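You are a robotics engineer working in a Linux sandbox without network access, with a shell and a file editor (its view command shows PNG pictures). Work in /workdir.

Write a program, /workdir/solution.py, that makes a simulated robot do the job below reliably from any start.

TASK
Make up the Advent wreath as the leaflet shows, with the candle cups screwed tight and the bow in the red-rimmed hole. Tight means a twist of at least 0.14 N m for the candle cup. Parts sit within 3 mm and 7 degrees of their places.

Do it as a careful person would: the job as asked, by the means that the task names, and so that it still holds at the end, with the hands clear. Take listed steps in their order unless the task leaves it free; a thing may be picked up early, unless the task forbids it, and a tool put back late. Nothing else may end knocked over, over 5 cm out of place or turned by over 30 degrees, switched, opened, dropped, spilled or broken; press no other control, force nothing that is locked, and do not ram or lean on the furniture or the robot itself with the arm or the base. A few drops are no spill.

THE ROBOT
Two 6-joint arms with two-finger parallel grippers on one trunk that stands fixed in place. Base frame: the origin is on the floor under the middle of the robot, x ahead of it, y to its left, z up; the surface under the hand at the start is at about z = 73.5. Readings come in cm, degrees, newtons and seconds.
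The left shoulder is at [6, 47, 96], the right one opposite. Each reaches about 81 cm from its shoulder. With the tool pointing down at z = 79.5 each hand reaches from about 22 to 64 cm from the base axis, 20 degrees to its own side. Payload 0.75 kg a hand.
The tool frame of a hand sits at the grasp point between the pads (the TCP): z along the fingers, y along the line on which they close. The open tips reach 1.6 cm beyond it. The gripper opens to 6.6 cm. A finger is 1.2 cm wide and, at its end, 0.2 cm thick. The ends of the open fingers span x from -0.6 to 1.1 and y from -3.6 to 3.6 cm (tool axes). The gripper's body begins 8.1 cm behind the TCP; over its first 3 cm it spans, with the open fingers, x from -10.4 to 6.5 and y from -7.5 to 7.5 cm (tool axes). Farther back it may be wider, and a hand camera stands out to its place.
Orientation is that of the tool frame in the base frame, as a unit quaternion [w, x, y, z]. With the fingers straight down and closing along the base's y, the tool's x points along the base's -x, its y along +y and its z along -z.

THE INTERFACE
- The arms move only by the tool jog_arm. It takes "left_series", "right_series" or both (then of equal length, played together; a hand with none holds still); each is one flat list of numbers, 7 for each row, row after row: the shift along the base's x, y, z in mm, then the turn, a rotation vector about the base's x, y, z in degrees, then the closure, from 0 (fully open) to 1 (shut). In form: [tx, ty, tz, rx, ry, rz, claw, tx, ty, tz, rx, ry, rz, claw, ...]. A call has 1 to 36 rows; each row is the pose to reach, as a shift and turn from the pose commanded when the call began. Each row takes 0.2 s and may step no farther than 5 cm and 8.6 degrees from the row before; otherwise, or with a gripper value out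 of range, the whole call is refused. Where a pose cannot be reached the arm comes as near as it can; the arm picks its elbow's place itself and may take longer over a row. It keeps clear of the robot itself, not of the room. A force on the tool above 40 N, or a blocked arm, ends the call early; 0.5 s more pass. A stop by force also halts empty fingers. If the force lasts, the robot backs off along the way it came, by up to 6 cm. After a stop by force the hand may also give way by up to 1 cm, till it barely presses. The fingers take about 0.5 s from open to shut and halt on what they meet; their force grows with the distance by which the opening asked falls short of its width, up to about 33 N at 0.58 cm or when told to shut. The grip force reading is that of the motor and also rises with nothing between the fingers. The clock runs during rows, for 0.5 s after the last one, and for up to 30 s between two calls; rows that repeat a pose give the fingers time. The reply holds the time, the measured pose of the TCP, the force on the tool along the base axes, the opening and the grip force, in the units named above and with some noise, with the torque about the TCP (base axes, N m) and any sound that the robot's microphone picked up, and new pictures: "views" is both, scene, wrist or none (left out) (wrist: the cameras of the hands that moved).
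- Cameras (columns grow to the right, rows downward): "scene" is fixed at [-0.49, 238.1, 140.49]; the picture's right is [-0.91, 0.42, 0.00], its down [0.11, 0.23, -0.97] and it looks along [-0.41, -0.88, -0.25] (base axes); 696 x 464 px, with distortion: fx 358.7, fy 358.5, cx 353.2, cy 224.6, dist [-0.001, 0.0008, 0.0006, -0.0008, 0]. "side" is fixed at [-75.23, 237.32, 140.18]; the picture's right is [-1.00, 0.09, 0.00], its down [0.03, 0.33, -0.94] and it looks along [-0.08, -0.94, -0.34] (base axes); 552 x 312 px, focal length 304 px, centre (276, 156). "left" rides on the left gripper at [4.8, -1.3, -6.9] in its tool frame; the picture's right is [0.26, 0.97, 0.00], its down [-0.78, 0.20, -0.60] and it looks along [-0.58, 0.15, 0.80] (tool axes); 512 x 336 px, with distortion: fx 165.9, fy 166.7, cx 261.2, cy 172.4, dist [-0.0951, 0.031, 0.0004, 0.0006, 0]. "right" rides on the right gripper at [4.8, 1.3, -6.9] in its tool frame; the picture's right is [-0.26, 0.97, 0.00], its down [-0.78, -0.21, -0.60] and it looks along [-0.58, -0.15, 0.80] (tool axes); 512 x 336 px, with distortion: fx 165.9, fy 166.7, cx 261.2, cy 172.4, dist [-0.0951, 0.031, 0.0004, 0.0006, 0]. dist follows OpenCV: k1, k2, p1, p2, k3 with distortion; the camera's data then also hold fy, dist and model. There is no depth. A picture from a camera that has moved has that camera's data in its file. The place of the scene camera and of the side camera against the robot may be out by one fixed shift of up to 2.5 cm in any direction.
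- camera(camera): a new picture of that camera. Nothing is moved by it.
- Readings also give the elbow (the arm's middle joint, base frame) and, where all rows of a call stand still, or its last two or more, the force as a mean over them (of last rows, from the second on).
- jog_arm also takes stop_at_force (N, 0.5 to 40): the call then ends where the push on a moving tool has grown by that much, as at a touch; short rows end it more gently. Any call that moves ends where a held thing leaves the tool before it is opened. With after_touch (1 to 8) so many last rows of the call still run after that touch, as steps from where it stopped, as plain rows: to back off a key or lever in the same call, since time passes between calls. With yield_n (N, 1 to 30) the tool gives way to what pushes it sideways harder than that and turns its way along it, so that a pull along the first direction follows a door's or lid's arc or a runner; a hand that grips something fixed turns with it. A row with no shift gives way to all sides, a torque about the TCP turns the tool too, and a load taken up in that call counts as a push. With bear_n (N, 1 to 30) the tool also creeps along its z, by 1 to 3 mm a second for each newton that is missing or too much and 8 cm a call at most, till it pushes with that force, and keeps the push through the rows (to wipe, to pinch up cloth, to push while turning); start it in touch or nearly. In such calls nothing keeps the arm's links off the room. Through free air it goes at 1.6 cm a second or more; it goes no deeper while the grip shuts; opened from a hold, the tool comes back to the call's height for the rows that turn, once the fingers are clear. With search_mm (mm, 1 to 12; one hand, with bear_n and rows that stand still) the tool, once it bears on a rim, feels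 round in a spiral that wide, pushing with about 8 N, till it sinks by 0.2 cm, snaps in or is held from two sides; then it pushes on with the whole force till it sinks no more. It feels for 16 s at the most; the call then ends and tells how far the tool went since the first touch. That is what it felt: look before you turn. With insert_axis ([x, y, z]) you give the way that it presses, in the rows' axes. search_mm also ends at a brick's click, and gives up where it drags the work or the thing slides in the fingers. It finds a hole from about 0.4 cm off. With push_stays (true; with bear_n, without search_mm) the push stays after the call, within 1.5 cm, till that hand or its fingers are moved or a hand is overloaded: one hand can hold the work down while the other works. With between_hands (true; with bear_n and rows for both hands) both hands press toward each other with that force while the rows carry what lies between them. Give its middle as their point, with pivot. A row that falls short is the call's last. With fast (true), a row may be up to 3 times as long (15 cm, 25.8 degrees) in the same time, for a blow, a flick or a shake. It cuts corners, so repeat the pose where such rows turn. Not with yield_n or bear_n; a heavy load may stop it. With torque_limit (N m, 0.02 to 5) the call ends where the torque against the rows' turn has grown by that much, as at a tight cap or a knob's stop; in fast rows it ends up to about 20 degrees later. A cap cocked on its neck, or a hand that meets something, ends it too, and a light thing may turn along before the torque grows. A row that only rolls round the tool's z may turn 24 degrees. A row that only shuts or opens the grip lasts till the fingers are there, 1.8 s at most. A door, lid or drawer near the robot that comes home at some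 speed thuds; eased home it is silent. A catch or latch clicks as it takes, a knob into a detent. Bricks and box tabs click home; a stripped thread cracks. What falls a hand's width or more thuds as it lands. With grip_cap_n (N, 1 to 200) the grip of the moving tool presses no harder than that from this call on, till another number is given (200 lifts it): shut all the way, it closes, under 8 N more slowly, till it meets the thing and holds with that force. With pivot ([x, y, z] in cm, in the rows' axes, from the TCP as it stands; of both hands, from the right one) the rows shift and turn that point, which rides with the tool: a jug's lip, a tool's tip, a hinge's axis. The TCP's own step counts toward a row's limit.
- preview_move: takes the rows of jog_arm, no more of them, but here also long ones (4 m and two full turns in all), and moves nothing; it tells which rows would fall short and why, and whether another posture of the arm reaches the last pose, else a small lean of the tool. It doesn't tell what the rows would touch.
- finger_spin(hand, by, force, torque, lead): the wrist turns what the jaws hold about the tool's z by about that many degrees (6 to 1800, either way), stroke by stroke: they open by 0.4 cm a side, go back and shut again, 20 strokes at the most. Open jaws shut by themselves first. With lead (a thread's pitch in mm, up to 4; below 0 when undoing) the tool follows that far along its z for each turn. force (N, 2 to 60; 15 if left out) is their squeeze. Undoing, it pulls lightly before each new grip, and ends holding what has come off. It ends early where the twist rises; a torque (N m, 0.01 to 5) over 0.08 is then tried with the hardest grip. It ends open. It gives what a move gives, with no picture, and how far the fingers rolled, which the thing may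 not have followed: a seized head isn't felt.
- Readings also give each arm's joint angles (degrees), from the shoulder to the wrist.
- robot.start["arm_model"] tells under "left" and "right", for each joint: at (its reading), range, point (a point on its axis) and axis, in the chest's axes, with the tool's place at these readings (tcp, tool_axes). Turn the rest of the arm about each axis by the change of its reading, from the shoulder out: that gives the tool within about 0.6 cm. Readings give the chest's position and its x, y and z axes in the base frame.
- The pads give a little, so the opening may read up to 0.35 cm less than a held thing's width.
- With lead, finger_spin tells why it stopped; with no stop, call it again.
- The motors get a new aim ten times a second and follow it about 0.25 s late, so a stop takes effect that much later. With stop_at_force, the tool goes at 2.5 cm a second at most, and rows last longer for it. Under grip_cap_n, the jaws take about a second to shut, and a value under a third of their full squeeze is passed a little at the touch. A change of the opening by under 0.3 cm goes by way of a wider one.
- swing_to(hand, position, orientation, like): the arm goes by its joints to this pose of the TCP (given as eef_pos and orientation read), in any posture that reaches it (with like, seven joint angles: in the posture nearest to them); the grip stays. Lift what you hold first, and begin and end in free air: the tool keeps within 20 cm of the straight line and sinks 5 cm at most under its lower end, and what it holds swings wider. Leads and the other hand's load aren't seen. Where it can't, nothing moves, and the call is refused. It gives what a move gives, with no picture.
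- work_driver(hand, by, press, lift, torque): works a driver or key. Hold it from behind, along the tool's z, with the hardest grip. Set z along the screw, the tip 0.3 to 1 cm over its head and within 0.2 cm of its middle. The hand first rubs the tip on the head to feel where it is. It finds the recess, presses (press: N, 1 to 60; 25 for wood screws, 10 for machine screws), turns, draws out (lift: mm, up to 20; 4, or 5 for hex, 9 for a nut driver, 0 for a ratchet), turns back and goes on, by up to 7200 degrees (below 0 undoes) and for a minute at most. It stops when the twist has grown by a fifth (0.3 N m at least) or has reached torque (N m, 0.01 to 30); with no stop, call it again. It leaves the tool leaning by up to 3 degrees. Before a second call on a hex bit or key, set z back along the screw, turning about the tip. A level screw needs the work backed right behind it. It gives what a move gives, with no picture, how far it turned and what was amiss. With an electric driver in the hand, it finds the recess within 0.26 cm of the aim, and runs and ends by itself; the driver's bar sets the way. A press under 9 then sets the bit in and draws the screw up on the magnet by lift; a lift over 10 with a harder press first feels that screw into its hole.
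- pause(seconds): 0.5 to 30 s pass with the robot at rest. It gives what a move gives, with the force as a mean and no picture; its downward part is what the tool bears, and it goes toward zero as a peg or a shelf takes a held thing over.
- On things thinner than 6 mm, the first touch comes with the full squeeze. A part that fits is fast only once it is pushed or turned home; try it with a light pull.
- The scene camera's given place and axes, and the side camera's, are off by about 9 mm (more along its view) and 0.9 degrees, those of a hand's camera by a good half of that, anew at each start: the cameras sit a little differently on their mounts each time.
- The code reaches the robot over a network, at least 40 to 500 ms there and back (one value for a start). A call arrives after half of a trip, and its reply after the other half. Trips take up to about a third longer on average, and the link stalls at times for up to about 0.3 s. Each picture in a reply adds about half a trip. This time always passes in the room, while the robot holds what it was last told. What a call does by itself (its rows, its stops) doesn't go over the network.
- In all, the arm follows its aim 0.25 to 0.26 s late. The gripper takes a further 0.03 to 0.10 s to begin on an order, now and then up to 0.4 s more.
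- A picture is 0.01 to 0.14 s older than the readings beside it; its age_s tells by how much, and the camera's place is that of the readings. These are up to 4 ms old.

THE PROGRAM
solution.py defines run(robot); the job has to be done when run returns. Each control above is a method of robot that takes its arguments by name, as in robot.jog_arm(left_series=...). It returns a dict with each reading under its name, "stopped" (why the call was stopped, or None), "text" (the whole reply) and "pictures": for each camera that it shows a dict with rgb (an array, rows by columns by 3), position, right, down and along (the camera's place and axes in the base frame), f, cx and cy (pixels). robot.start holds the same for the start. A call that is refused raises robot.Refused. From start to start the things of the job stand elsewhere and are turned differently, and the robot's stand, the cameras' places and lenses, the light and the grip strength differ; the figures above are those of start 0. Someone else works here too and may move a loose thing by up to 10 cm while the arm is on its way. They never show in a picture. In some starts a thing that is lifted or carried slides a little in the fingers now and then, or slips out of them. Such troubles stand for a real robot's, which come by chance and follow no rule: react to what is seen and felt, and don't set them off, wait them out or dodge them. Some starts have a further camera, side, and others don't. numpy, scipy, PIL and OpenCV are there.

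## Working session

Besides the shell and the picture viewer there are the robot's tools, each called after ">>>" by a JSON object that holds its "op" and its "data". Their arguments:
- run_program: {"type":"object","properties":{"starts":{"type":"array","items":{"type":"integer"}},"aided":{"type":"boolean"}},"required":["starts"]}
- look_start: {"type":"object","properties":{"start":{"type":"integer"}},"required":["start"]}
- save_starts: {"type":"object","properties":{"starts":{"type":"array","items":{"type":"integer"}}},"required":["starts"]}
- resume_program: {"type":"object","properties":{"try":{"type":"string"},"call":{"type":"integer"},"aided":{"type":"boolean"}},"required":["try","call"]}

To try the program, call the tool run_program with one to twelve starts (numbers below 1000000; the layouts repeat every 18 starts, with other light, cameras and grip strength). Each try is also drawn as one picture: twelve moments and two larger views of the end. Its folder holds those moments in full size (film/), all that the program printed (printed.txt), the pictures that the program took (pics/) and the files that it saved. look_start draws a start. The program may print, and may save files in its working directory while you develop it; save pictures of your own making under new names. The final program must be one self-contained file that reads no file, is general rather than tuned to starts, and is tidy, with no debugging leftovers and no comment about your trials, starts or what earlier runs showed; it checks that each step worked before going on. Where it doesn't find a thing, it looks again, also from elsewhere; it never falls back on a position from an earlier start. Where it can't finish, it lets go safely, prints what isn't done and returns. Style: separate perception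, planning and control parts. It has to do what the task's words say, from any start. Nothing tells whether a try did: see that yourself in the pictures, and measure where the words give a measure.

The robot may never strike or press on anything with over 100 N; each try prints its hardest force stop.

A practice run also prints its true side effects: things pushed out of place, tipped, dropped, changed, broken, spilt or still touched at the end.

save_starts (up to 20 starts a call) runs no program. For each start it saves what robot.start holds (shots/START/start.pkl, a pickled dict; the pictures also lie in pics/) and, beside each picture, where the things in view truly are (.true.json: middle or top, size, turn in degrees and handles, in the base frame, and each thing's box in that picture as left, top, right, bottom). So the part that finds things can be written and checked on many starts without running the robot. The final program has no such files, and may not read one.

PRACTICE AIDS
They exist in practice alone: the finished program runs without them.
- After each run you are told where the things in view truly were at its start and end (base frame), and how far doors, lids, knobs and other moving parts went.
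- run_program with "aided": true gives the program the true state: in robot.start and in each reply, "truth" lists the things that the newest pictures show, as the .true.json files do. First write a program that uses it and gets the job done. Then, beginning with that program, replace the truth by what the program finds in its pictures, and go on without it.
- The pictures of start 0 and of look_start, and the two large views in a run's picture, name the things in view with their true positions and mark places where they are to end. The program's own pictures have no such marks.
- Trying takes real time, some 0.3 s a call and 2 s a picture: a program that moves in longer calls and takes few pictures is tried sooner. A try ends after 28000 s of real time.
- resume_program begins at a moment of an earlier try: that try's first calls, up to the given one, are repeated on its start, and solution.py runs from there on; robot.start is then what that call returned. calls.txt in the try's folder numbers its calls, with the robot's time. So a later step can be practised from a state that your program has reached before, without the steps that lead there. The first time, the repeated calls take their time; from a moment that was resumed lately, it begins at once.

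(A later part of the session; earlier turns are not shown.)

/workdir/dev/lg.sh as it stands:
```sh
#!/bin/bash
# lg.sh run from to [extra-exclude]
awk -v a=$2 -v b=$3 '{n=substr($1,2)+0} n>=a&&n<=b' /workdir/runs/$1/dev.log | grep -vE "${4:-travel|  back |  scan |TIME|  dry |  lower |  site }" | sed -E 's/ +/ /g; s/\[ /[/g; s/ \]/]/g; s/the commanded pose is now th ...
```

>>> {"op": "run_program", "data": {"starts": [54,55,56,57,58,59,61,62,63,64,70,88]}}

```text
start 54: the program ran to its end; ended at 2783 s after 1014 calls; force stops 0; side effects: none; picture: runs/028_start54/film.png
truly, at the start (base frame, cm): pink candle middle [53.6, 21.2, 81.2], turned -90.0 degrees; purple candle middle [53.6, 32.4, 81.2], turned -90.0 degrees; purple candle middle [53.6, 26.8, 81.2], turned -90.0 degrees; purple candle middle [53.6, 15.6, 81.2], turned -90.0 degrees; pine cone pick middle [29.9, -22.6, 75.9], turned -63.0 degrees; pine cone pick middle [59.0, -34.2, 75.9], turned 48.0 degrees; pine cone pick middle [36.3, -57.5, 75.0], turned 36.0 degrees; pine cone pick middle [37.9, -21.2, 75.9], turned 105.0 degrees; red bauble pick middle [63.8, -41.1, 75.6], turned 0.0 degrees; red bauble pick middle [47.2, -38.3, 75.6], turned -129.0 degrees; gold bauble pick middle [69.9, -34.8, 75.6], turned 13.0 degrees; gold bauble pick middle [37.1, -54.9, 75.3], turned 67.0 degrees; bow pick middle [29.2, -33.8, 77.0], turned 162.0 degrees; candle cup middle [40.5, 35.7, 76.0], turned -146.0 degrees; candle cup middle [37.5, 23.2, 76.0], turned -84.0 degrees; candle cup middle [38.0, 14.2, 76.0], turned 171.0 degrees
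truly, at the end (base frame, cm): pink candle middle [32.3, -13.7, 85.1], turned -14.0 degrees; purple candle middle [49.3, -13.8, 85.1], turned -59.0 degrees; purple candle middle [49.3, 3.2, 85.1], turned -1.0 degrees; purple candle middle [32.4, 3.2, 85.1], turned -146.0 degrees; pine cone pick middle [36.3, -16.4, 78.4], turned 91.0 degrees; pine cone pick middle [45.3, -16.4, 78.4], turned -98.0 degrees; pine cone pick middle [45.4, 5.9, 78.4], turned -24.0 degrees; pine cone pick middle [36.4, 5.9, 78.4], turned 158.0 degrees; red bauble pick middle [40.8, -17.3, 78.1], turned -102.0 degrees; red bauble pick middle [40.8, 6.7, 78.1], turned 69.0 degrees; gold bauble pick middle [52.5, -7.8, 78.1], turned -166.0 degrees; gold bauble pick middle [52.6, -2.8, 78.1], turned 154.0 degrees; bow pick middle [28.8, -5.2, 77.8], turned -167.0 degrees; candle cup middle [32.3, -13.7, 79.1], turned 49.0 degrees; candle cup middle [49.3, 3.2, 79.1], turned 23.0 degrees; candle cup middle [49.3, -13.8, 79.1], turned -68.0 degrees
Trying the cup again: the cup is no longer there
Trying the cup again: the cup can't be put in as it is held
Trying the cone again: the cone has moved
The wreath is made up.

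start 55: the program ran to its end; ended at 3545 s after 1316 calls; force stops 1, the hardest at 48 N; side effects: none; picture: runs/028_start55/film.png
truly, at the start (base frame, cm): pink candle middle [53.6, 31.2, 81.2], turned -90.0 degrees; purple candle middle [53.6, 42.4, 81.2], turned -90.0 degrees; purple candle middle [53.6, 36.8, 81.2], turned -90.0 degrees; purple candle middle [53.6, 25.6, 81.2], turned -90.0 degrees; pine cone pick middle [50.0, -34.3, 75.9], turned 135.0 degrees; pine cone pick middle [58.4, -40.1, 75.0], turned 35.0 degrees; pine cone pick middle [44.0, -38.2, 75.7], turned 61.0 degrees; red bauble pick middle [36.4, -28.3, 75.6], turned 164.0 degrees; red bauble pick middle [42.2, -16.4, 77.3], turned -5.0 degrees; gold bauble pick middle [47.8, -30.5, 75.6], turned -62.0 degrees; gold bauble pick middle [66.9, -38.0, 75.4], turned -68.0 degrees; bow pick middle [30.9, -14.5, 77.0], turned 78.0 degrees; candle cup middle [50.7, 50.8, 75.3], turned 111.0 degrees; candle cup middle [26.3, 42.5, 76.0], turned 174.0 degrees; candle cup middle [26.9, 34.6, 76.0], turned 126.0 degrees; candle cup middle [44.1, 46.7, 76.0], turned 79.0 degrees
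truly, at the end (base frame, cm): pink candle middle [21.8, -0.5, 85.1], turned -149.0 degrees; purple candle middle [38.6, -2.5, 85.1], turned 45.0 degrees; purple candle middle [40.6, 14.4, 85.1], turned -135.0 degrees; purple candle middle [23.7, 16.3, 85.1], turned 44.0 degrees; pine cone pick middle [36.9, 17.5, 78.4], turned 139.0 degrees; pine cone pick middle [25.5, -3.6, 78.4], turned 120.0 degrees; pine cone pick middle [27.9, 18.5, 78.4], turned -125.0 degrees; pine cone pick middle [34.4, -4.6, 78.4], turned -67.0 degrees; red bauble pick middle [32.5, 18.9, 78.1], turned -57.0 degrees; red bauble pick middle [29.8, -5.0, 78.1], turned -170.0 degrees; gold bauble pick middle [43.1, 8.1, 78.1], turned 136.0 degrees; gold bauble pick middle [42.5, 3.1, 78.1], turned -176.0 degrees; bow pick middle [31.0, 6.4, 76.3], turned -73.0 degrees; candle cup middle [21.8, -0.5, 79.1], turned -180.0 degrees; candle cup middle [23.7, 16.3, 79.1], turned 154.0 degrees; candle cup middle [40.6, 14.4, 79.1], turned -173.0 degrees
Trying the bow again: the bow has moved
Trying the bow again: the bow is no longer there
Trying the bow again: the bow sits askew in the fingers
Trying the bow again: the bow sits askew in the fingers
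Trying the bow again: the bow sits askew in the fingers
Trying the bow again: the bow has moved
Trying the bow again: the bow sits askew in the fingers
Trying the bow again: the bow has moved
Trying the bow again: the site is not to be seen
Trying the bow again: the bow has moved
Trying the bow again: the bow sits askew in the fingers
Trying the bow again: the bow can't be put in as it is held
Trying the bow again: the bow sits askew in the fingers
Trying the bow again: the bow has moved
Trying the bow again: the bow sits askew in the fingers
Trying the bow again: the bow sits askew in the fingers
Trying the cone again: stopped in row 1 (left hand): the force on the tool passed its limit at 48 N (the readings are from after the stop); the commanded pose is now the measured one
Trying the cone again: stopped in row 9 (left hand): the held thing left the tool; the commanded pose is now the measured one
Trying the bow again: the bow can't be put in as it is held
enough

start 56: the program ran to its end; ended at 2704 s after 1007 calls; force stops 0; side effects: none; picture: runs/028_start56/film.png
truly, at the start (base frame, cm): pink candle middle [53.6, 26.2, 81.2], turned -90.0 degrees; purple candle middle [53.6, 37.4, 81.2], turned -90.0 degrees; purple candle middle [53.6, 31.8, 81.2], turned -90.0 degrees; purple candle middle [53.6, 20.6, 81.2], turned -90.0 degrees; pine cone pick middle [56.7, -30.1, 76.2], turned -26.0 degrees; pine cone pick middle [42.4, -50.9, 75.3], turned 43.0 degrees; pine cone pick middle [28.2, -28.9, 75.9], turned -5.0 degrees; pine cone pick middle [38.3, -53.3, 75.0], turned 158.0 degrees; red bauble pick middle [49.3, -24.9, 75.6], turned 129.0 degrees; red bauble pick middle [53.8, -55.3, 74.7], turned -153.0 degrees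; gold bauble pick middle [47.0, -23.4, 77.0], turned 172.0 degrees; gold bauble pick middle [34.5, -55.8, 74.7], turned -53.0 degrees; bow pick middle [37.1, -23.5, 76.2], turned -103.0 degrees; candle cup middle [32.5, 30.4, 76.0], turned 159.0 degrees; candle cup middle [29.1, 38.6, 76.0], turned -49.0 degrees; candle cup middle [58.3, 36.8, 76.0], turned 103.0 degrees
truly, at the end (base frame, cm): pink candle middle [32.2, -8.1, 85.1], turned 121.0 degrees; purple candle middle [49.1, -8.1, 85.1], turned -44.0 degrees; purple candle middle [32.2, 8.9, 85.1], turned 0.0 degrees; purple candle middle [49.1, 9.0, 85.1], turned 178.0 degrees; pine cone pick middle [36.1, 11.6, 78.4], turned -13.0 degrees; pine cone pick middle [45.1, 11.6, 78.4], turned 60.0 degrees; pine cone pick middle [45.1, -10.7, 78.4], turned 82.0 degrees; pine cone pick middle [36.1, -10.7, 78.4], turned -121.0 degrees; red bauble pick middle [40.6, 12.4, 78.1], turned 118.0 degrees; red bauble pick middle [40.6, -11.6, 78.1], turned -106.0 degrees; gold bauble pick middle [52.4, 2.9, 78.1], turned 81.0 degrees; gold bauble pick middle [52.4, -2.1, 78.1], turned -101.0 degrees; bow pick middle [28.6, 0.4, 77.8], turned 46.0 degrees; candle cup middle [49.1, 8.9, 79.1], turned 25.0 degrees; candle cup middle [32.2, -8.1, 79.1], turned 8.0 degrees; candle cup middle [32.1, 8.9, 79.1], turned -75.0 degrees
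Trying the cone again: the cone slipped out
Trying the purple again: the fingers missed the purple
The wreath is made up.

start 57: the program ran to its end; ended at 2338 s after 868 calls; force stops 0; side effects: none; picture: runs/028_start57/film.png
truly, at the start (base frame, cm): pink candle middle [53.6, 26.2, 81.2], turned -90.0 degrees; purple candle middle [53.6, 37.4, 81.2], turned -90.0 degrees; purple candle middle [53.6, 31.8, 81.2], turned -90.0 degrees; purple candle middle [53.6, 20.6, 81.2], turned -90.0 degrees; pine cone pick middle [56.1, -42.4, 76.2], turned 89.0 degrees; pine cone pick middle [39.0, -19.5, 75.9], turned -108.0 degrees; pine cone pick middle [59.5, -55.8, 75.0], turned 72.0 degrees; pine cone pick middle [46.5, -52.7, 75.0], turned -175.0 degrees; red bauble pick middle [49.6, -29.9, 76.0], turned -111.0 degrees; red bauble pick middle [59.7, -30.4, 75.6], turned 102.0 degrees; gold bauble pick middle [50.1, -24.3, 75.6], turned 93.0 degrees; gold bauble pick middle [40.9, -34.4, 76.4], turned -128.0 degrees; bow pick middle [35.4, -31.7, 76.2], turned -62.0 degrees; candle cup middle [28.2, 22.4, 76.0], turned 119.0 degrees; candle cup middle [40.4, 45.7, 75.3], turned -152.0 degrees; candle cup middle [47.3, 25.1, 76.0], turned -149.0 degrees
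truly, at the end (base frame, cm): pink candle middle [31.8, -8.3, 85.1], turned -1.0 degrees; purple candle middle [48.8, -9.0, 85.1], turned 15.0 degrees; purple candle middle [49.6, 7.9, 85.1], turned -75.0 degrees; purple candle middle [32.6, 8.7, 85.1], turned -167.0 degrees; pine cone pick middle [36.7, 11.2, 78.4], turned -88.0 degrees; pine cone pick middle [44.7, -11.5, 78.4], turned 76.0 degrees; pine cone pick middle [35.7, -11.1, 78.4], turned -43.0 degrees; pine cone pick middle [45.7, 10.7, 78.4], turned -125.0 degrees; red bauble pick middle [41.2, 11.8, 78.1], turned -149.0 degrees; red bauble pick middle [40.1, -12.2, 78.1], turned -37.0 degrees; gold bauble pick middle [52.3, -3.2, 78.1], turned -129.0 degrees; gold bauble pick middle [52.5, 1.8, 78.1], turned 171.0 degrees; bow pick middle [28.7, 0.4, 77.8], turned -34.0 degrees; candle cup middle [48.8, -9.0, 79.1], turned -123.0 degrees; candle cup middle [49.5, 7.9, 79.1], turned -8.0 degrees; candle cup middle [32.6, 8.7, 79.1], turned -44.0 degrees
The wreath is made up.

start 58: the program ran to its end; ended at 2730 s after 997 calls; force stops 0; side effects: none; picture: runs/028_start58/film.png
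truly, at the start (base frame, cm): pink candle middle [53.6, 31.2, 81.2], turned -90.0 degrees; purple candle middle [53.6, 42.4, 81.2], turned -90.0 degrees; purple candle middle [53.6, 36.8, 81.2], turned -90.0 degrees; purple candle middle [53.6, 25.6, 81.2], turned -90.0 degrees; pine cone pick middle [50.3, -48.9, 75.0], turned 167.0 degrees; pine cone pick middle [39.1, -38.1, 76.2], turned -61.0 degrees; pine cone pick middle [39.8, -26.7, 76.2], turned 69.0 degrees; pine cone pick middle [65.4, -28.1, 75.9], turned 101.0 degrees; red bauble pick middle [46.6, -27.2, 75.6], turned 130.0 degrees; red bauble pick middle [29.7, -27.8, 75.6], turned 139.0 degrees; gold bauble pick middle [46.3, -11.0, 75.6], turned 162.0 degrees; gold bauble pick middle [57.9, -32.1, 75.6], turned 89.0 degrees; bow pick middle [29.3, -23.9, 76.2], turned -31.0 degrees; candle cup middle [40.3, 31.6, 76.0], turned -91.0 degrees; candle cup middle [32.0, 42.6, 76.0], turned -137.0 degrees; candle cup middle [42.6, 43.8, 76.0], turned 66.0 degrees
truly, at the end (base frame, cm): pink candle middle [31.9, -2.8, 85.1], turned 47.0 degrees; purple candle middle [48.9, -3.6, 85.1], turned -15.0 degrees; purple candle middle [49.6, 13.3, 85.1], turned 77.0 degrees; purple candle middle [32.6, 14.1, 85.1], turned -150.0 degrees; pine cone pick middle [35.7, -5.7, 78.4], turned 121.0 degrees; pine cone pick middle [44.8, -6.1, 78.4], turned 1.0 degrees; pine cone pick middle [36.7, 16.5, 78.4], turned -50.0 degrees; pine cone pick middle [45.7, 16.2, 78.4], turned 3.0 degrees; red bauble pick middle [41.3, 17.2, 78.1], turned 89.0 degrees; red bauble pick middle [40.2, -6.8, 78.1], turned -89.0 degrees; gold bauble pick middle [52.4, 2.3, 78.1], turned -113.0 degrees; gold bauble pick middle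 [52.6, 7.2, 78.1], turned 111.0 degrees; bow pick middle [28.8, 5.7, 77.8], turned -126.0 degrees; candle cup middle [48.8, -3.6, 79.1], turned -107.0 degrees; candle cup middle [32.6, 14.1, 79.1], turned -130.0 degrees; candle cup middle [49.6, 13.3, 79.1], turned 20.0 degrees
Trying the cup again: the fingers missed the cup
The wreath is made up.

start 59: the program ran to its end; ended at 2648 s after 959 calls; force stops 0; side effects: none; picture: runs/028_start59/film.png
truly, at the start (base frame, cm): pink candle middle [53.6, 26.2, 81.2], turned -90.0 degrees; purple candle middle [53.6, 37.4, 81.2], turned -90.0 degrees; purple candle middle [53.6, 31.8, 81.2], turned -90.0 degrees; purple candle middle [53.6, 20.6, 81.2], turned -90.0 degrees; pine cone pick middle [55.3, -37.8, 78.0], turned -79.0 degrees; pine cone pick middle [54.7, -43.7, 76.2], turned -6.0 degrees; pine cone pick middle [48.8, -38.7, 75.9], turned 170.0 degrees; pine cone pick middle [45.6, -42.6, 75.8], turned 36.0 degrees; red bauble pick middle [37.7, -24.2, 75.6], turned 98.0 degrees; red bauble pick middle [36.6, -29.5, 75.6], turned 159.0 degrees; gold bauble pick middle [36.7, -34.2, 75.6], turned 75.0 degrees; gold bauble pick middle [60.1, -22.9, 75.6], turned 34.0 degrees; bow pick middle [47.5, -22.0, 76.2], turned -131.0 degrees; candle cup middle [40.3, 26.9, 76.0], turned -89.0 degrees; candle cup middle [27.1, 33.1, 76.0], turned 28.0 degrees; candle cup middle [34.3, 41.3, 76.0], turned 176.0 degrees
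truly, at the end (base frame, cm): pink candle middle [32.1, -8.2, 85.1], turned -15.0 degrees; purple candle middle [49.1, -8.5, 85.1], turned -42.0 degrees; purple candle middle [49.4, 8.5, 85.1], turned 61.0 degrees; purple candle middle [32.4, 8.8, 85.1], turned -166.0 degrees; pine cone pick middle [45.4, 11.2, 78.4], turned -135.0 degrees; pine cone pick middle [36.4, 11.4, 78.4], turned 150.0 degrees; pine cone pick middle [36.1, -10.9, 78.4], turned 12.0 degrees; pine cone pick middle [45.1, -11.0, 78.4], turned 81.0 degrees; red bauble pick middle [40.9, 12.2, 78.1], turned -164.0 degrees; red bauble pick middle [40.6, -11.8, 78.1], turned 79.0 degrees; gold bauble pick middle [52.5, -2.5, 78.1], turned 100.0 degrees; gold bauble pick middle [52.5, 2.5, 78.1], turned -170.0 degrees; bow pick middle [28.8, 0.3, 77.8], turned -3.0 degrees; candle cup middle [49.1, -8.4, 79.1], turned -18.0 degrees; candle cup middle [32.1, -8.2, 79.1], turned -162.0 degrees; candle cup middle [49.3, 8.5, 79.1], turned -90.0 degrees
Trying the cone again: the cone has moved
Trying the red again: the red can't be put in as it is held
The wreath is made up.

start 61: the program ran to its end; ended at 2608 s after 932 calls; force stops 0; side effects: none; picture: runs/028_start61/film.png
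truly, at the start (base frame, cm): pink candle middle [53.6, 26.2, 81.2], turned -90.0 degrees; purple candle middle [53.6, 37.4, 81.2], turned -90.0 degrees; purple candle middle [53.6, 31.8, 81.2], turned -90.0 degrees; purple candle middle [53.6, 20.6, 81.2], turned -90.0 degrees; pine cone pick middle [50.6, -23.0, 75.9], turned 172.0 degrees; pine cone pick middle [34.7, -35.2, 75.9], turned 172.0 degrees; pine cone pick middle [37.7, -30.8, 75.9], turned 46.0 degrees; pine cone pick middle [65.8, -35.9, 75.9], turned -94.0 degrees; red bauble pick middle [50.9, -40.0, 75.6], turned -10.0 degrees; red bauble pick middle [56.5, -18.4, 75.6], turned 26.0 degrees; gold bauble pick middle [23.4, -31.8, 75.6], turned -130.0 degrees; gold bauble pick middle [42.7, -44.9, 75.3], turned -1.0 degrees; bow pick middle [39.5, -22.1, 77.0], turned 9.0 degrees; candle cup middle [52.9, 46.4, 75.3], turned -59.0 degrees; candle cup middle [29.4, 39.8, 76.0], turned 45.0 degrees; candle cup middle [61.3, 33.4, 76.0], turned 121.0 degrees
truly, at the end (base frame, cm): pink candle middle [31.9, -8.2, 85.1], turned -33.0 degrees; purple candle middle [48.9, -8.7, 85.1], turned -13.0 degrees; purple candle middle [49.4, 8.3, 85.1], turned 57.0 degrees; purple candle middle [32.4, 8.7, 85.1], turned -165.0 degrees; pine cone pick middle [36.5, 11.2, 78.4], turned 165.0 degrees; pine cone pick middle [44.9, -11.2, 78.4], turned -61.0 degrees; pine cone pick middle [35.9, -11.0, 78.4], turned 86.0 degrees; pine cone pick middle [45.5, 11.0, 78.4], turned -90.0 degrees; red bauble pick middle [40.3, -12.0, 78.1], turned 76.0 degrees; red bauble pick middle [41.0, 12.0, 78.1], turned -27.0 degrees; gold bauble pick middle [52.3, -2.8, 78.1], turned 171.0 degrees; gold bauble pick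 middle [52.5, 2.2, 78.1], turned 16.0 degrees; bow pick middle [28.7, 0.3, 77.8], turned -6.0 degrees; candle cup middle [49.4, 8.3, 79.1], turned 120.0 degrees; candle cup middle [48.9, -8.7, 79.1], turned 118.0 degrees; candle cup middle [32.4, 8.7, 79.1], turned 139.0 degrees
Trying the cup again: the cup is no longer there
Trying the purple again: no way to move the left arm
The wreath is made up.

start 62: the program ran to its end; ended at 2374 s after 854 calls; force stops 0; side effects: none; picture: runs/028_start62/film.png
truly, at the start (base frame, cm): pink candle middle [53.6, 26.2, 81.2], turned -90.0 degrees; purple candle middle [53.6, 37.4, 81.2], turned -90.0 degrees; purple candle middle [53.6, 31.8, 81.2], turned -90.0 degrees; purple candle middle [53.6, 20.6, 81.2], turned -90.0 degrees; pine cone pick middle [63.3, -29.0, 75.9], turned 161.0 degrees; pine cone pick middle [39.4, -37.5, 75.9], turned -53.0 degrees; pine cone pick middle [37.8, -31.2, 75.9], turned -82.0 degrees; pine cone pick middle [38.0, -46.2, 75.0], turned -19.0 degrees; red bauble pick middle [69.3, -29.6, 75.6], turned 30.0 degrees; red bauble pick middle [54.5, -60.3, 74.7], turned -120.0 degrees; gold bauble pick middle [49.8, -23.9, 75.6], turned 89.0 degrees; gold bauble pick middle [22.6, -39.3, 75.6], turned -166.0 degrees; bow pick middle [27.5, -20.7, 77.0], turned -31.0 degrees; candle cup middle [25.7, 31.9, 76.0], turned 23.0 degrees; candle cup middle [27.7, 25.0, 76.0], turned 135.0 degrees; candle cup middle [27.9, 38.7, 76.0], turned -99.0 degrees
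truly, at the end (base frame, cm): pink candle middle [31.9, -8.0, 85.1], turned -14.0 degrees; purple candle middle [48.8, -8.5, 85.1], turned -43.0 degrees; purple candle middle [49.3, 8.6, 85.1], turned 61.0 degrees; purple candle middle [32.4, 9.0, 85.1], turned -165.0 degrees; pine cone pick middle [36.4, 11.5, 78.4], turned -161.0 degrees; pine cone pick middle [45.4, 11.3, 78.4], turned -112.0 degrees; pine cone pick middle [44.7, -10.9, 78.4], turned -27.0 degrees; pine cone pick middle [35.8, -10.7, 78.4], turned -26.0 degrees; red bauble pick middle [41.0, 12.3, 78.1], turned -103.0 degrees; red bauble pick middle [40.2, -11.7, 78.1], turned -116.0 degrees; gold bauble pick middle [52.4, 2.4, 78.1], turned -79.0 degrees; gold bauble pick middle [52.3, -2.6, 78.1], turned 173.0 degrees; bow pick middle [28.6, 0.7, 77.8], turned -10.0 degrees; candle cup middle [49.3, 8.5, 79.1], turned -129.0 degrees; candle cup middle [48.8, -8.4, 79.1], turned 177.0 degrees; candle cup middle [32.3, 9.0, 79.1], turned -155.0 degrees
The wreath is made up.

start 63: the program ran to its end; ended at 2431 s after 921 calls; force stops 0; side effects: none; picture: runs/028_start63/film.png
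truly, at the start (base frame, cm): pink candle middle [53.6, 26.2, 81.2], turned -90.0 degrees; purple candle middle [53.6, 37.4, 81.2], turned -90.0 degrees; purple candle middle [53.6, 31.8, 81.2], turned -90.0 degrees; purple candle middle [53.6, 20.6, 81.2], turned -90.0 degrees; pine cone pick middle [46.7, -16.5, 75.9], turned -22.0 degrees; pine cone pick middle [50.3, -46.8, 75.0], turned -133.0 degrees; pine cone pick middle [44.8, -50.5, 75.0], turned 48.0 degrees; red bauble pick middle [20.9, -29.1, 75.3], turned -141.0 degrees; red bauble pick middle [40.6, -40.8, 75.6], turned -101.0 degrees; gold bauble pick middle [38.6, -35.2, 75.6], turned -64.0 degrees; gold bauble pick middle [69.8, -29.4, 75.6], turned -32.0 degrees; bow pick middle [37.5, -28.5, 76.3], turned -165.0 degrees; candle cup middle [59.0, 32.8, 76.0], turned -166.0 degrees; candle cup middle [26.5, 29.6, 76.0], turned 67.0 degrees; candle cup middle [62.6, 39.7, 76.0], turned 44.0 degrees; candle cup middle [33.1, 39.0, 76.0], turned 156.0 degrees
truly, at the end (base frame, cm): pink candle middle [32.3, -8.3, 85.1], turned -14.0 degrees; purple candle middle [49.3, -8.5, 85.1], turned -44.0 degrees; purple candle middle [49.5, 8.4, 85.1], turned 63.0 degrees; purple candle middle [32.5, 8.7, 85.1], turned -166.0 degrees; pine cone pick middle [45.5, 11.1, 78.4], turned 45.0 degrees; pine cone pick middle [36.3, -11.0, 78.4], turned -10.0 degrees; pine cone pick middle [45.2, -11.1, 78.4], turned -122.0 degrees; pine cone pick middle [36.5, 11.2, 78.4], turned -93.0 degrees; red bauble pick middle [41.1, 12.1, 78.1], turned -130.0 degrees; red bauble pick middle [40.7, -11.9, 78.1], turned -52.0 degrees; gold bauble pick middle [52.7, 2.4, 78.1], turned -106.0 degrees; gold bauble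 pick middle [52.6, -2.6, 78.1], turned -179.0 degrees; bow pick middle [28.9, 0.2, 77.8], turned -72.0 degrees; candle cup middle [32.5, 8.7, 79.1], turned -133.0 degrees; candle cup middle [49.5, 8.5, 79.1], turned 174.0 degrees; candle cup middle [49.3, -8.5, 79.1], turned 81.0 degrees
Trying the cup again: the cup is no longer there
The wreath is made up.

start 64: the program ran to its end; ended at 2530 s after 890 calls; force stops 0; side effects: none; picture: runs/028_start64/film.png
truly, at the start (base frame, cm): pink candle middle [53.6, 26.2, 81.2], turned -90.0 degrees; purple candle middle [53.6, 37.4, 81.2], turned -90.0 degrees; purple candle middle [53.6, 31.8, 81.2], turned -90.0 degrees; purple candle middle [53.6, 20.6, 81.2], turned -90.0 degrees; pine cone pick middle [58.0, -36.8, 75.9], turned -114.0 degrees; pine cone pick middle [63.8, -29.7, 75.9], turned 162.0 degrees; pine cone pick middle [28.6, -25.9, 75.9], turned -137.0 degrees; pine cone pick middle [40.8, -33.5, 76.3], turned 33.0 degrees; red bauble pick middle [41.5, -36.3, 76.6], turned -167.0 degrees; gold bauble pick middle [38.8, -31.8, 76.4], turned 2.0 degrees; bow pick middle [32.9, -20.9, 77.0], turned -23.0 degrees; candle cup middle [41.3, 24.2, 76.0], turned -65.0 degrees; candle cup middle [39.5, 45.6, 75.3], turned 156.0 degrees; candle cup middle [47.0, 48.2, 75.1], turned -8.0 degrees; candle cup middle [32.1, 24.5, 76.0], turned -47.0 degrees; fir ring middle [41.1, 0.0, 76.3], turned -90.0 degrees
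truly, at the end (base frame, cm): pink candle middle [32.3, -8.4, 85.1], turned -15.0 degrees; purple candle middle [49.2, -8.4, 85.1], turned -44.0 degrees; purple candle middle [49.3, 8.5, 85.1], turned -94.0 degrees; purple candle middle [32.3, 8.6, 85.1], turned -166.0 degrees; pine cone pick middle [36.2, -11.0, 78.4], turned 147.0 degrees; pine cone pick middle [45.2, -11.0, 78.4], turned -171.0 degrees; pine cone pick middle [45.3, 11.2, 78.4], turned -124.0 degrees; pine cone pick middle [36.3, 11.2, 78.4], turned -140.0 degrees; red bauble pick middle [40.7, 12.1, 78.1], turned -17.0 degrees; red bauble pick middle [40.7, -12.0, 78.1], turned -101.0 degrees; gold bauble pick middle [52.5, -2.5, 78.1], turned -150.0 degrees; gold bauble pick middle [52.5, 2.6, 78.1], turned 57.0 degrees; bow pick middle [28.7, 0.1, 77.8], turned -164.0 degrees; candle cup middle [49.2, 8.6, 79.1], turned 157.0 degrees; candle cup middle [32.3, 8.6, 79.1], turned -139.0 degrees; candle cup middle [49.2, -8.4, 79.1], turned 160.0 degrees
Trying the cup again: the cup is no longer there
Trying the gold again: the gold is no longer there
Trying the red again: the red has moved
The wreath is made up.

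start 70: the program ran to its end; ended at 2727 s after 1014 calls; force stops 0; side effects: none; picture: runs/028_start70/film.png
truly, at the start (base frame, cm): pink candle middle [53.6, 16.2, 81.2], turned -90.0 degrees; purple candle middle [53.6, 27.4, 81.2], turned -90.0 degrees; purple candle middle [53.6, 21.8, 81.2], turned -90.0 degrees; purple candle middle [53.6, 10.6, 81.2], turned -90.0 degrees; pine cone pick middle [60.1, -49.4, 75.9], turned 146.0 degrees; pine cone pick middle [48.2, -34.5, 75.9], turned -34.0 degrees; pine cone pick middle [31.0, -40.3, 75.9], turned -147.0 degrees; pine cone pick middle [57.9, -35.2, 75.9], turned -12.0 degrees; red bauble pick middle [50.2, -29.0, 75.6], turned 108.0 degrees; red bauble pick middle [74.0, -46.5, 75.6], turned -1.0 degrees; gold bauble pick middle [37.2, -32.5, 75.6], turned -83.0 degrees; gold bauble pick middle [34.2, -47.9, 75.6], turned 123.0 degrees; bow pick middle [31.5, -45.7, 76.3], turned 100.0 degrees; candle cup middle [63.5, 28.1, 76.0], turned -99.0 degrees; candle cup middle [27.8, 23.7, 76.0], turned 153.0 degrees; candle cup middle [35.1, 32.8, 76.0], turned 129.0 degrees
truly, at the end (base frame, cm): pink candle middle [32.4, -18.2, 85.1], turned -30.0 degrees; purple candle middle [49.5, -18.6, 85.1], turned -31.0 degrees; purple candle middle [49.9, -1.7, 85.1], turned -45.0 degrees; purple candle middle [32.9, -1.2, 85.1], turned 45.0 degrees; pine cone pick middle [45.4, -21.1, 78.4], turned -77.0 degrees; pine cone pick middle [46.0, 1.1, 78.4], turned 119.0 degrees; pine cone pick middle [36.4, -20.9, 78.4], turned 67.0 degrees; pine cone pick middle [37.0, 1.3, 78.4], turned -137.0 degrees; red bauble pick middle [41.5, 2.1, 78.1], turned 103.0 degrees;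 red bauble pick middle [40.8, -21.9, 78.1], turned -98.0 degrees; gold bauble pick middle [53.0, -7.7, 78.1], turned 71.0 degrees; gold bauble pick middle [52.9, -12.7, 78.1], turned 129.0 degrees; bow pick middle [29.2, -9.6, 77.8], turned -177.0 degrees; candle cup middle [32.9, -1.2, 79.1], turned -133.0 degrees; candle cup middle [49.9, -1.7, 79.1], turned 46.0 degrees; candle cup middle [32.5, -18.2, 79.1], turned -94.0 degrees
Trying the cup again: the cup is no longer there
Trying the gold again: no way to move the left arm
The wreath is made up.

start 88: the program ran to its end; ended at 2604 s after 994 calls; force stops 0; side effects: none; picture: runs/028_start88/film.png
truly, at the start (base frame, cm): pink candle middle [53.6, 16.2, 81.2], turned -90.0 degrees; purple candle middle [53.6, 27.4, 81.2], turned -90.0 degrees; purple candle middle [53.6, 21.8, 81.2], turned -90.0 degrees; purple candle middle [53.6, 10.6, 81.2], turned -90.0 degrees; pine cone pick middle [60.1, -49.4, 75.9], turned 146.0 degrees; pine cone pick middle [48.2, -34.5, 75.9], turned -34.0 degrees; pine cone pick middle [31.1, -40.3, 75.9], turned -147.0 degrees; pine cone pick middle [57.9, -35.2, 75.9], turned -12.0 degrees; red bauble pick middle [50.2, -29.0, 75.6], turned 108.0 degrees; red bauble pick middle [74.0, -46.5, 75.6], turned -1.0 degrees; gold bauble pick middle [37.3, -32.5, 75.6], turned -83.0 degrees; gold bauble pick middle [34.2, -47.9, 75.6], turned 123.0 degrees; bow pick middle [31.5, -45.7, 76.3], turned 100.0 degrees; candle cup middle [63.5, 28.1, 76.0], turned -99.0 degrees; candle cup middle [27.8, 23.7, 76.0], turned 153.0 degrees; candle cup middle [35.1, 32.8, 76.0], turned 129.0 degrees
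truly, at the end (base frame, cm): pink candle middle [32.3, -18.2, 85.1], turned -45.0 degrees; purple candle middle [49.2, -18.7, 85.1], turned -30.0 degrees; purple candle middle [49.8, -1.7, 85.1], turned -43.0 degrees; purple candle middle [32.8, -1.2, 85.1], turned 44.0 degrees; pine cone pick middle [45.2, -21.2, 78.4], turned -80.0 degrees; pine cone pick middle [45.8, 1.1, 78.4], turned 166.0 degrees; pine cone pick middle [36.2, -21.0, 78.4], turned 99.0 degrees; pine cone pick middle [36.9, 1.3, 78.4], turned 100.0 degrees; red bauble pick middle [40.7, -21.9, 78.1], turned 73.0 degrees; red bauble pick middle [41.4, 2.1, 78.1], turned -104.0 degrees; gold bauble pick middle [52.7, -12.8, 78.1], turned 133.0 degrees; bow pick middle [29.0, -9.6, 77.8], turned -175.0 degrees; candle cup middle [32.8, -1.2, 79.1], turned -141.0 degrees; candle cup middle [49.3, -18.7, 79.1], turned -90.0 degrees; candle cup middle [32.3, -18.2, 79.1], turned -107.0 degrees; candle cup middle [49.8, -1.7, 79.1], turned -105.0 degrees
Trying the gold again: no way to move the left arm
The wreath is made up.
```

```bash
cd /workdir; ls; ls runs | tail -30; ls runs/028_start55; cat lg.sh; wc -l src/*.py dev/src_028/*.py 2>/dev/null; ls dev
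```

```text
dev
pics
runs
shots
solution.py
src
start0
view
026_start36
026_start38
026_start39
026_start43
026_start45
026_start46
027_start37
027_start40
027_start41
027_start42
027_start44
027_start47
027_start48
027_start49
027_start50
027_start51
027_start52
027_start53
028_start54
028_start55
028_start56
028_start57
028_start58
028_start59
028_start61
028_start62
028_start63
028_start64
028_start70
028_start88
calls.pkl
calls.txt
dev.log
film
film.png
keep.pkl
pics
printed.txt
solution.py
   245 src/10_geometry.py
   174 src/20_shapes.py
   234 src/30_calibration.py
   409 src/40_perception.py
   129 src/45_world.py
   371 src/50_planning.py
   412 src/60_control.py
   609 src/70_task.py
   245 dev/src_028/10_geometry.py
   174 dev/src_028/20_shapes.py
   234 dev/src_028/30_calibration.py
   409 dev/src_028/40_perception.py
   129 dev/src_028/45_world.py
   371 dev/src_028/50_planning.py
   412 dev/src_028/60_control.py
   609 dev/src_028/70_task.py
  5166 total
build.py
c1.py
c2.py
c3.py
c4.py
c5.py
ca1.py
ca2.py
cache.py
cal1.py
cal2.py
cal3.py
cal4.py
cal5.py
calls.py
cn.py
cr.py
cs.py
cu.py
dry.py
e1.py
e2.py
e3.py
e4.py
e5.py
e6.py
e7.py
e8.py
e9.py
ed.py
ed1.py
fake.py
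fr.py
hc.py
hc2.py
hc3.py
hf.py
hf2.py
ib.py
ib2.py
ins.py
kin.py
kp.py
lf.py
lg.sh
lib0.py
lo.py
lst.py
mont.py
pi.py
pj.py
pk.py
pl.py
pl2.py
pl3.py
plan0.py
rec.py
rep.py
rg.py
sb.py
sb2.py
sb3.py
sc.py
sh1.py
sh2.py
sheet.py
sol.py
src_025
src_026
src_027
src_028
t1.py
t2.py
t2e.py
t3e.py
t4e.py
t5.py
t_tidy.py
tr.py
tw.py
unused.py
v1.py
v10.py
v11.py
v12.py
v13.py
v2.py
v3.py
v4.py
v5.py
v6.py
v7.py
v8.py
v9.py
viz.py
wx.py
x1.py
x2.py
x3.py
x4.py
x5.py
x5b.py
x6.py
x7.py
x8.pycat: lg.sh: No such file or directory
```

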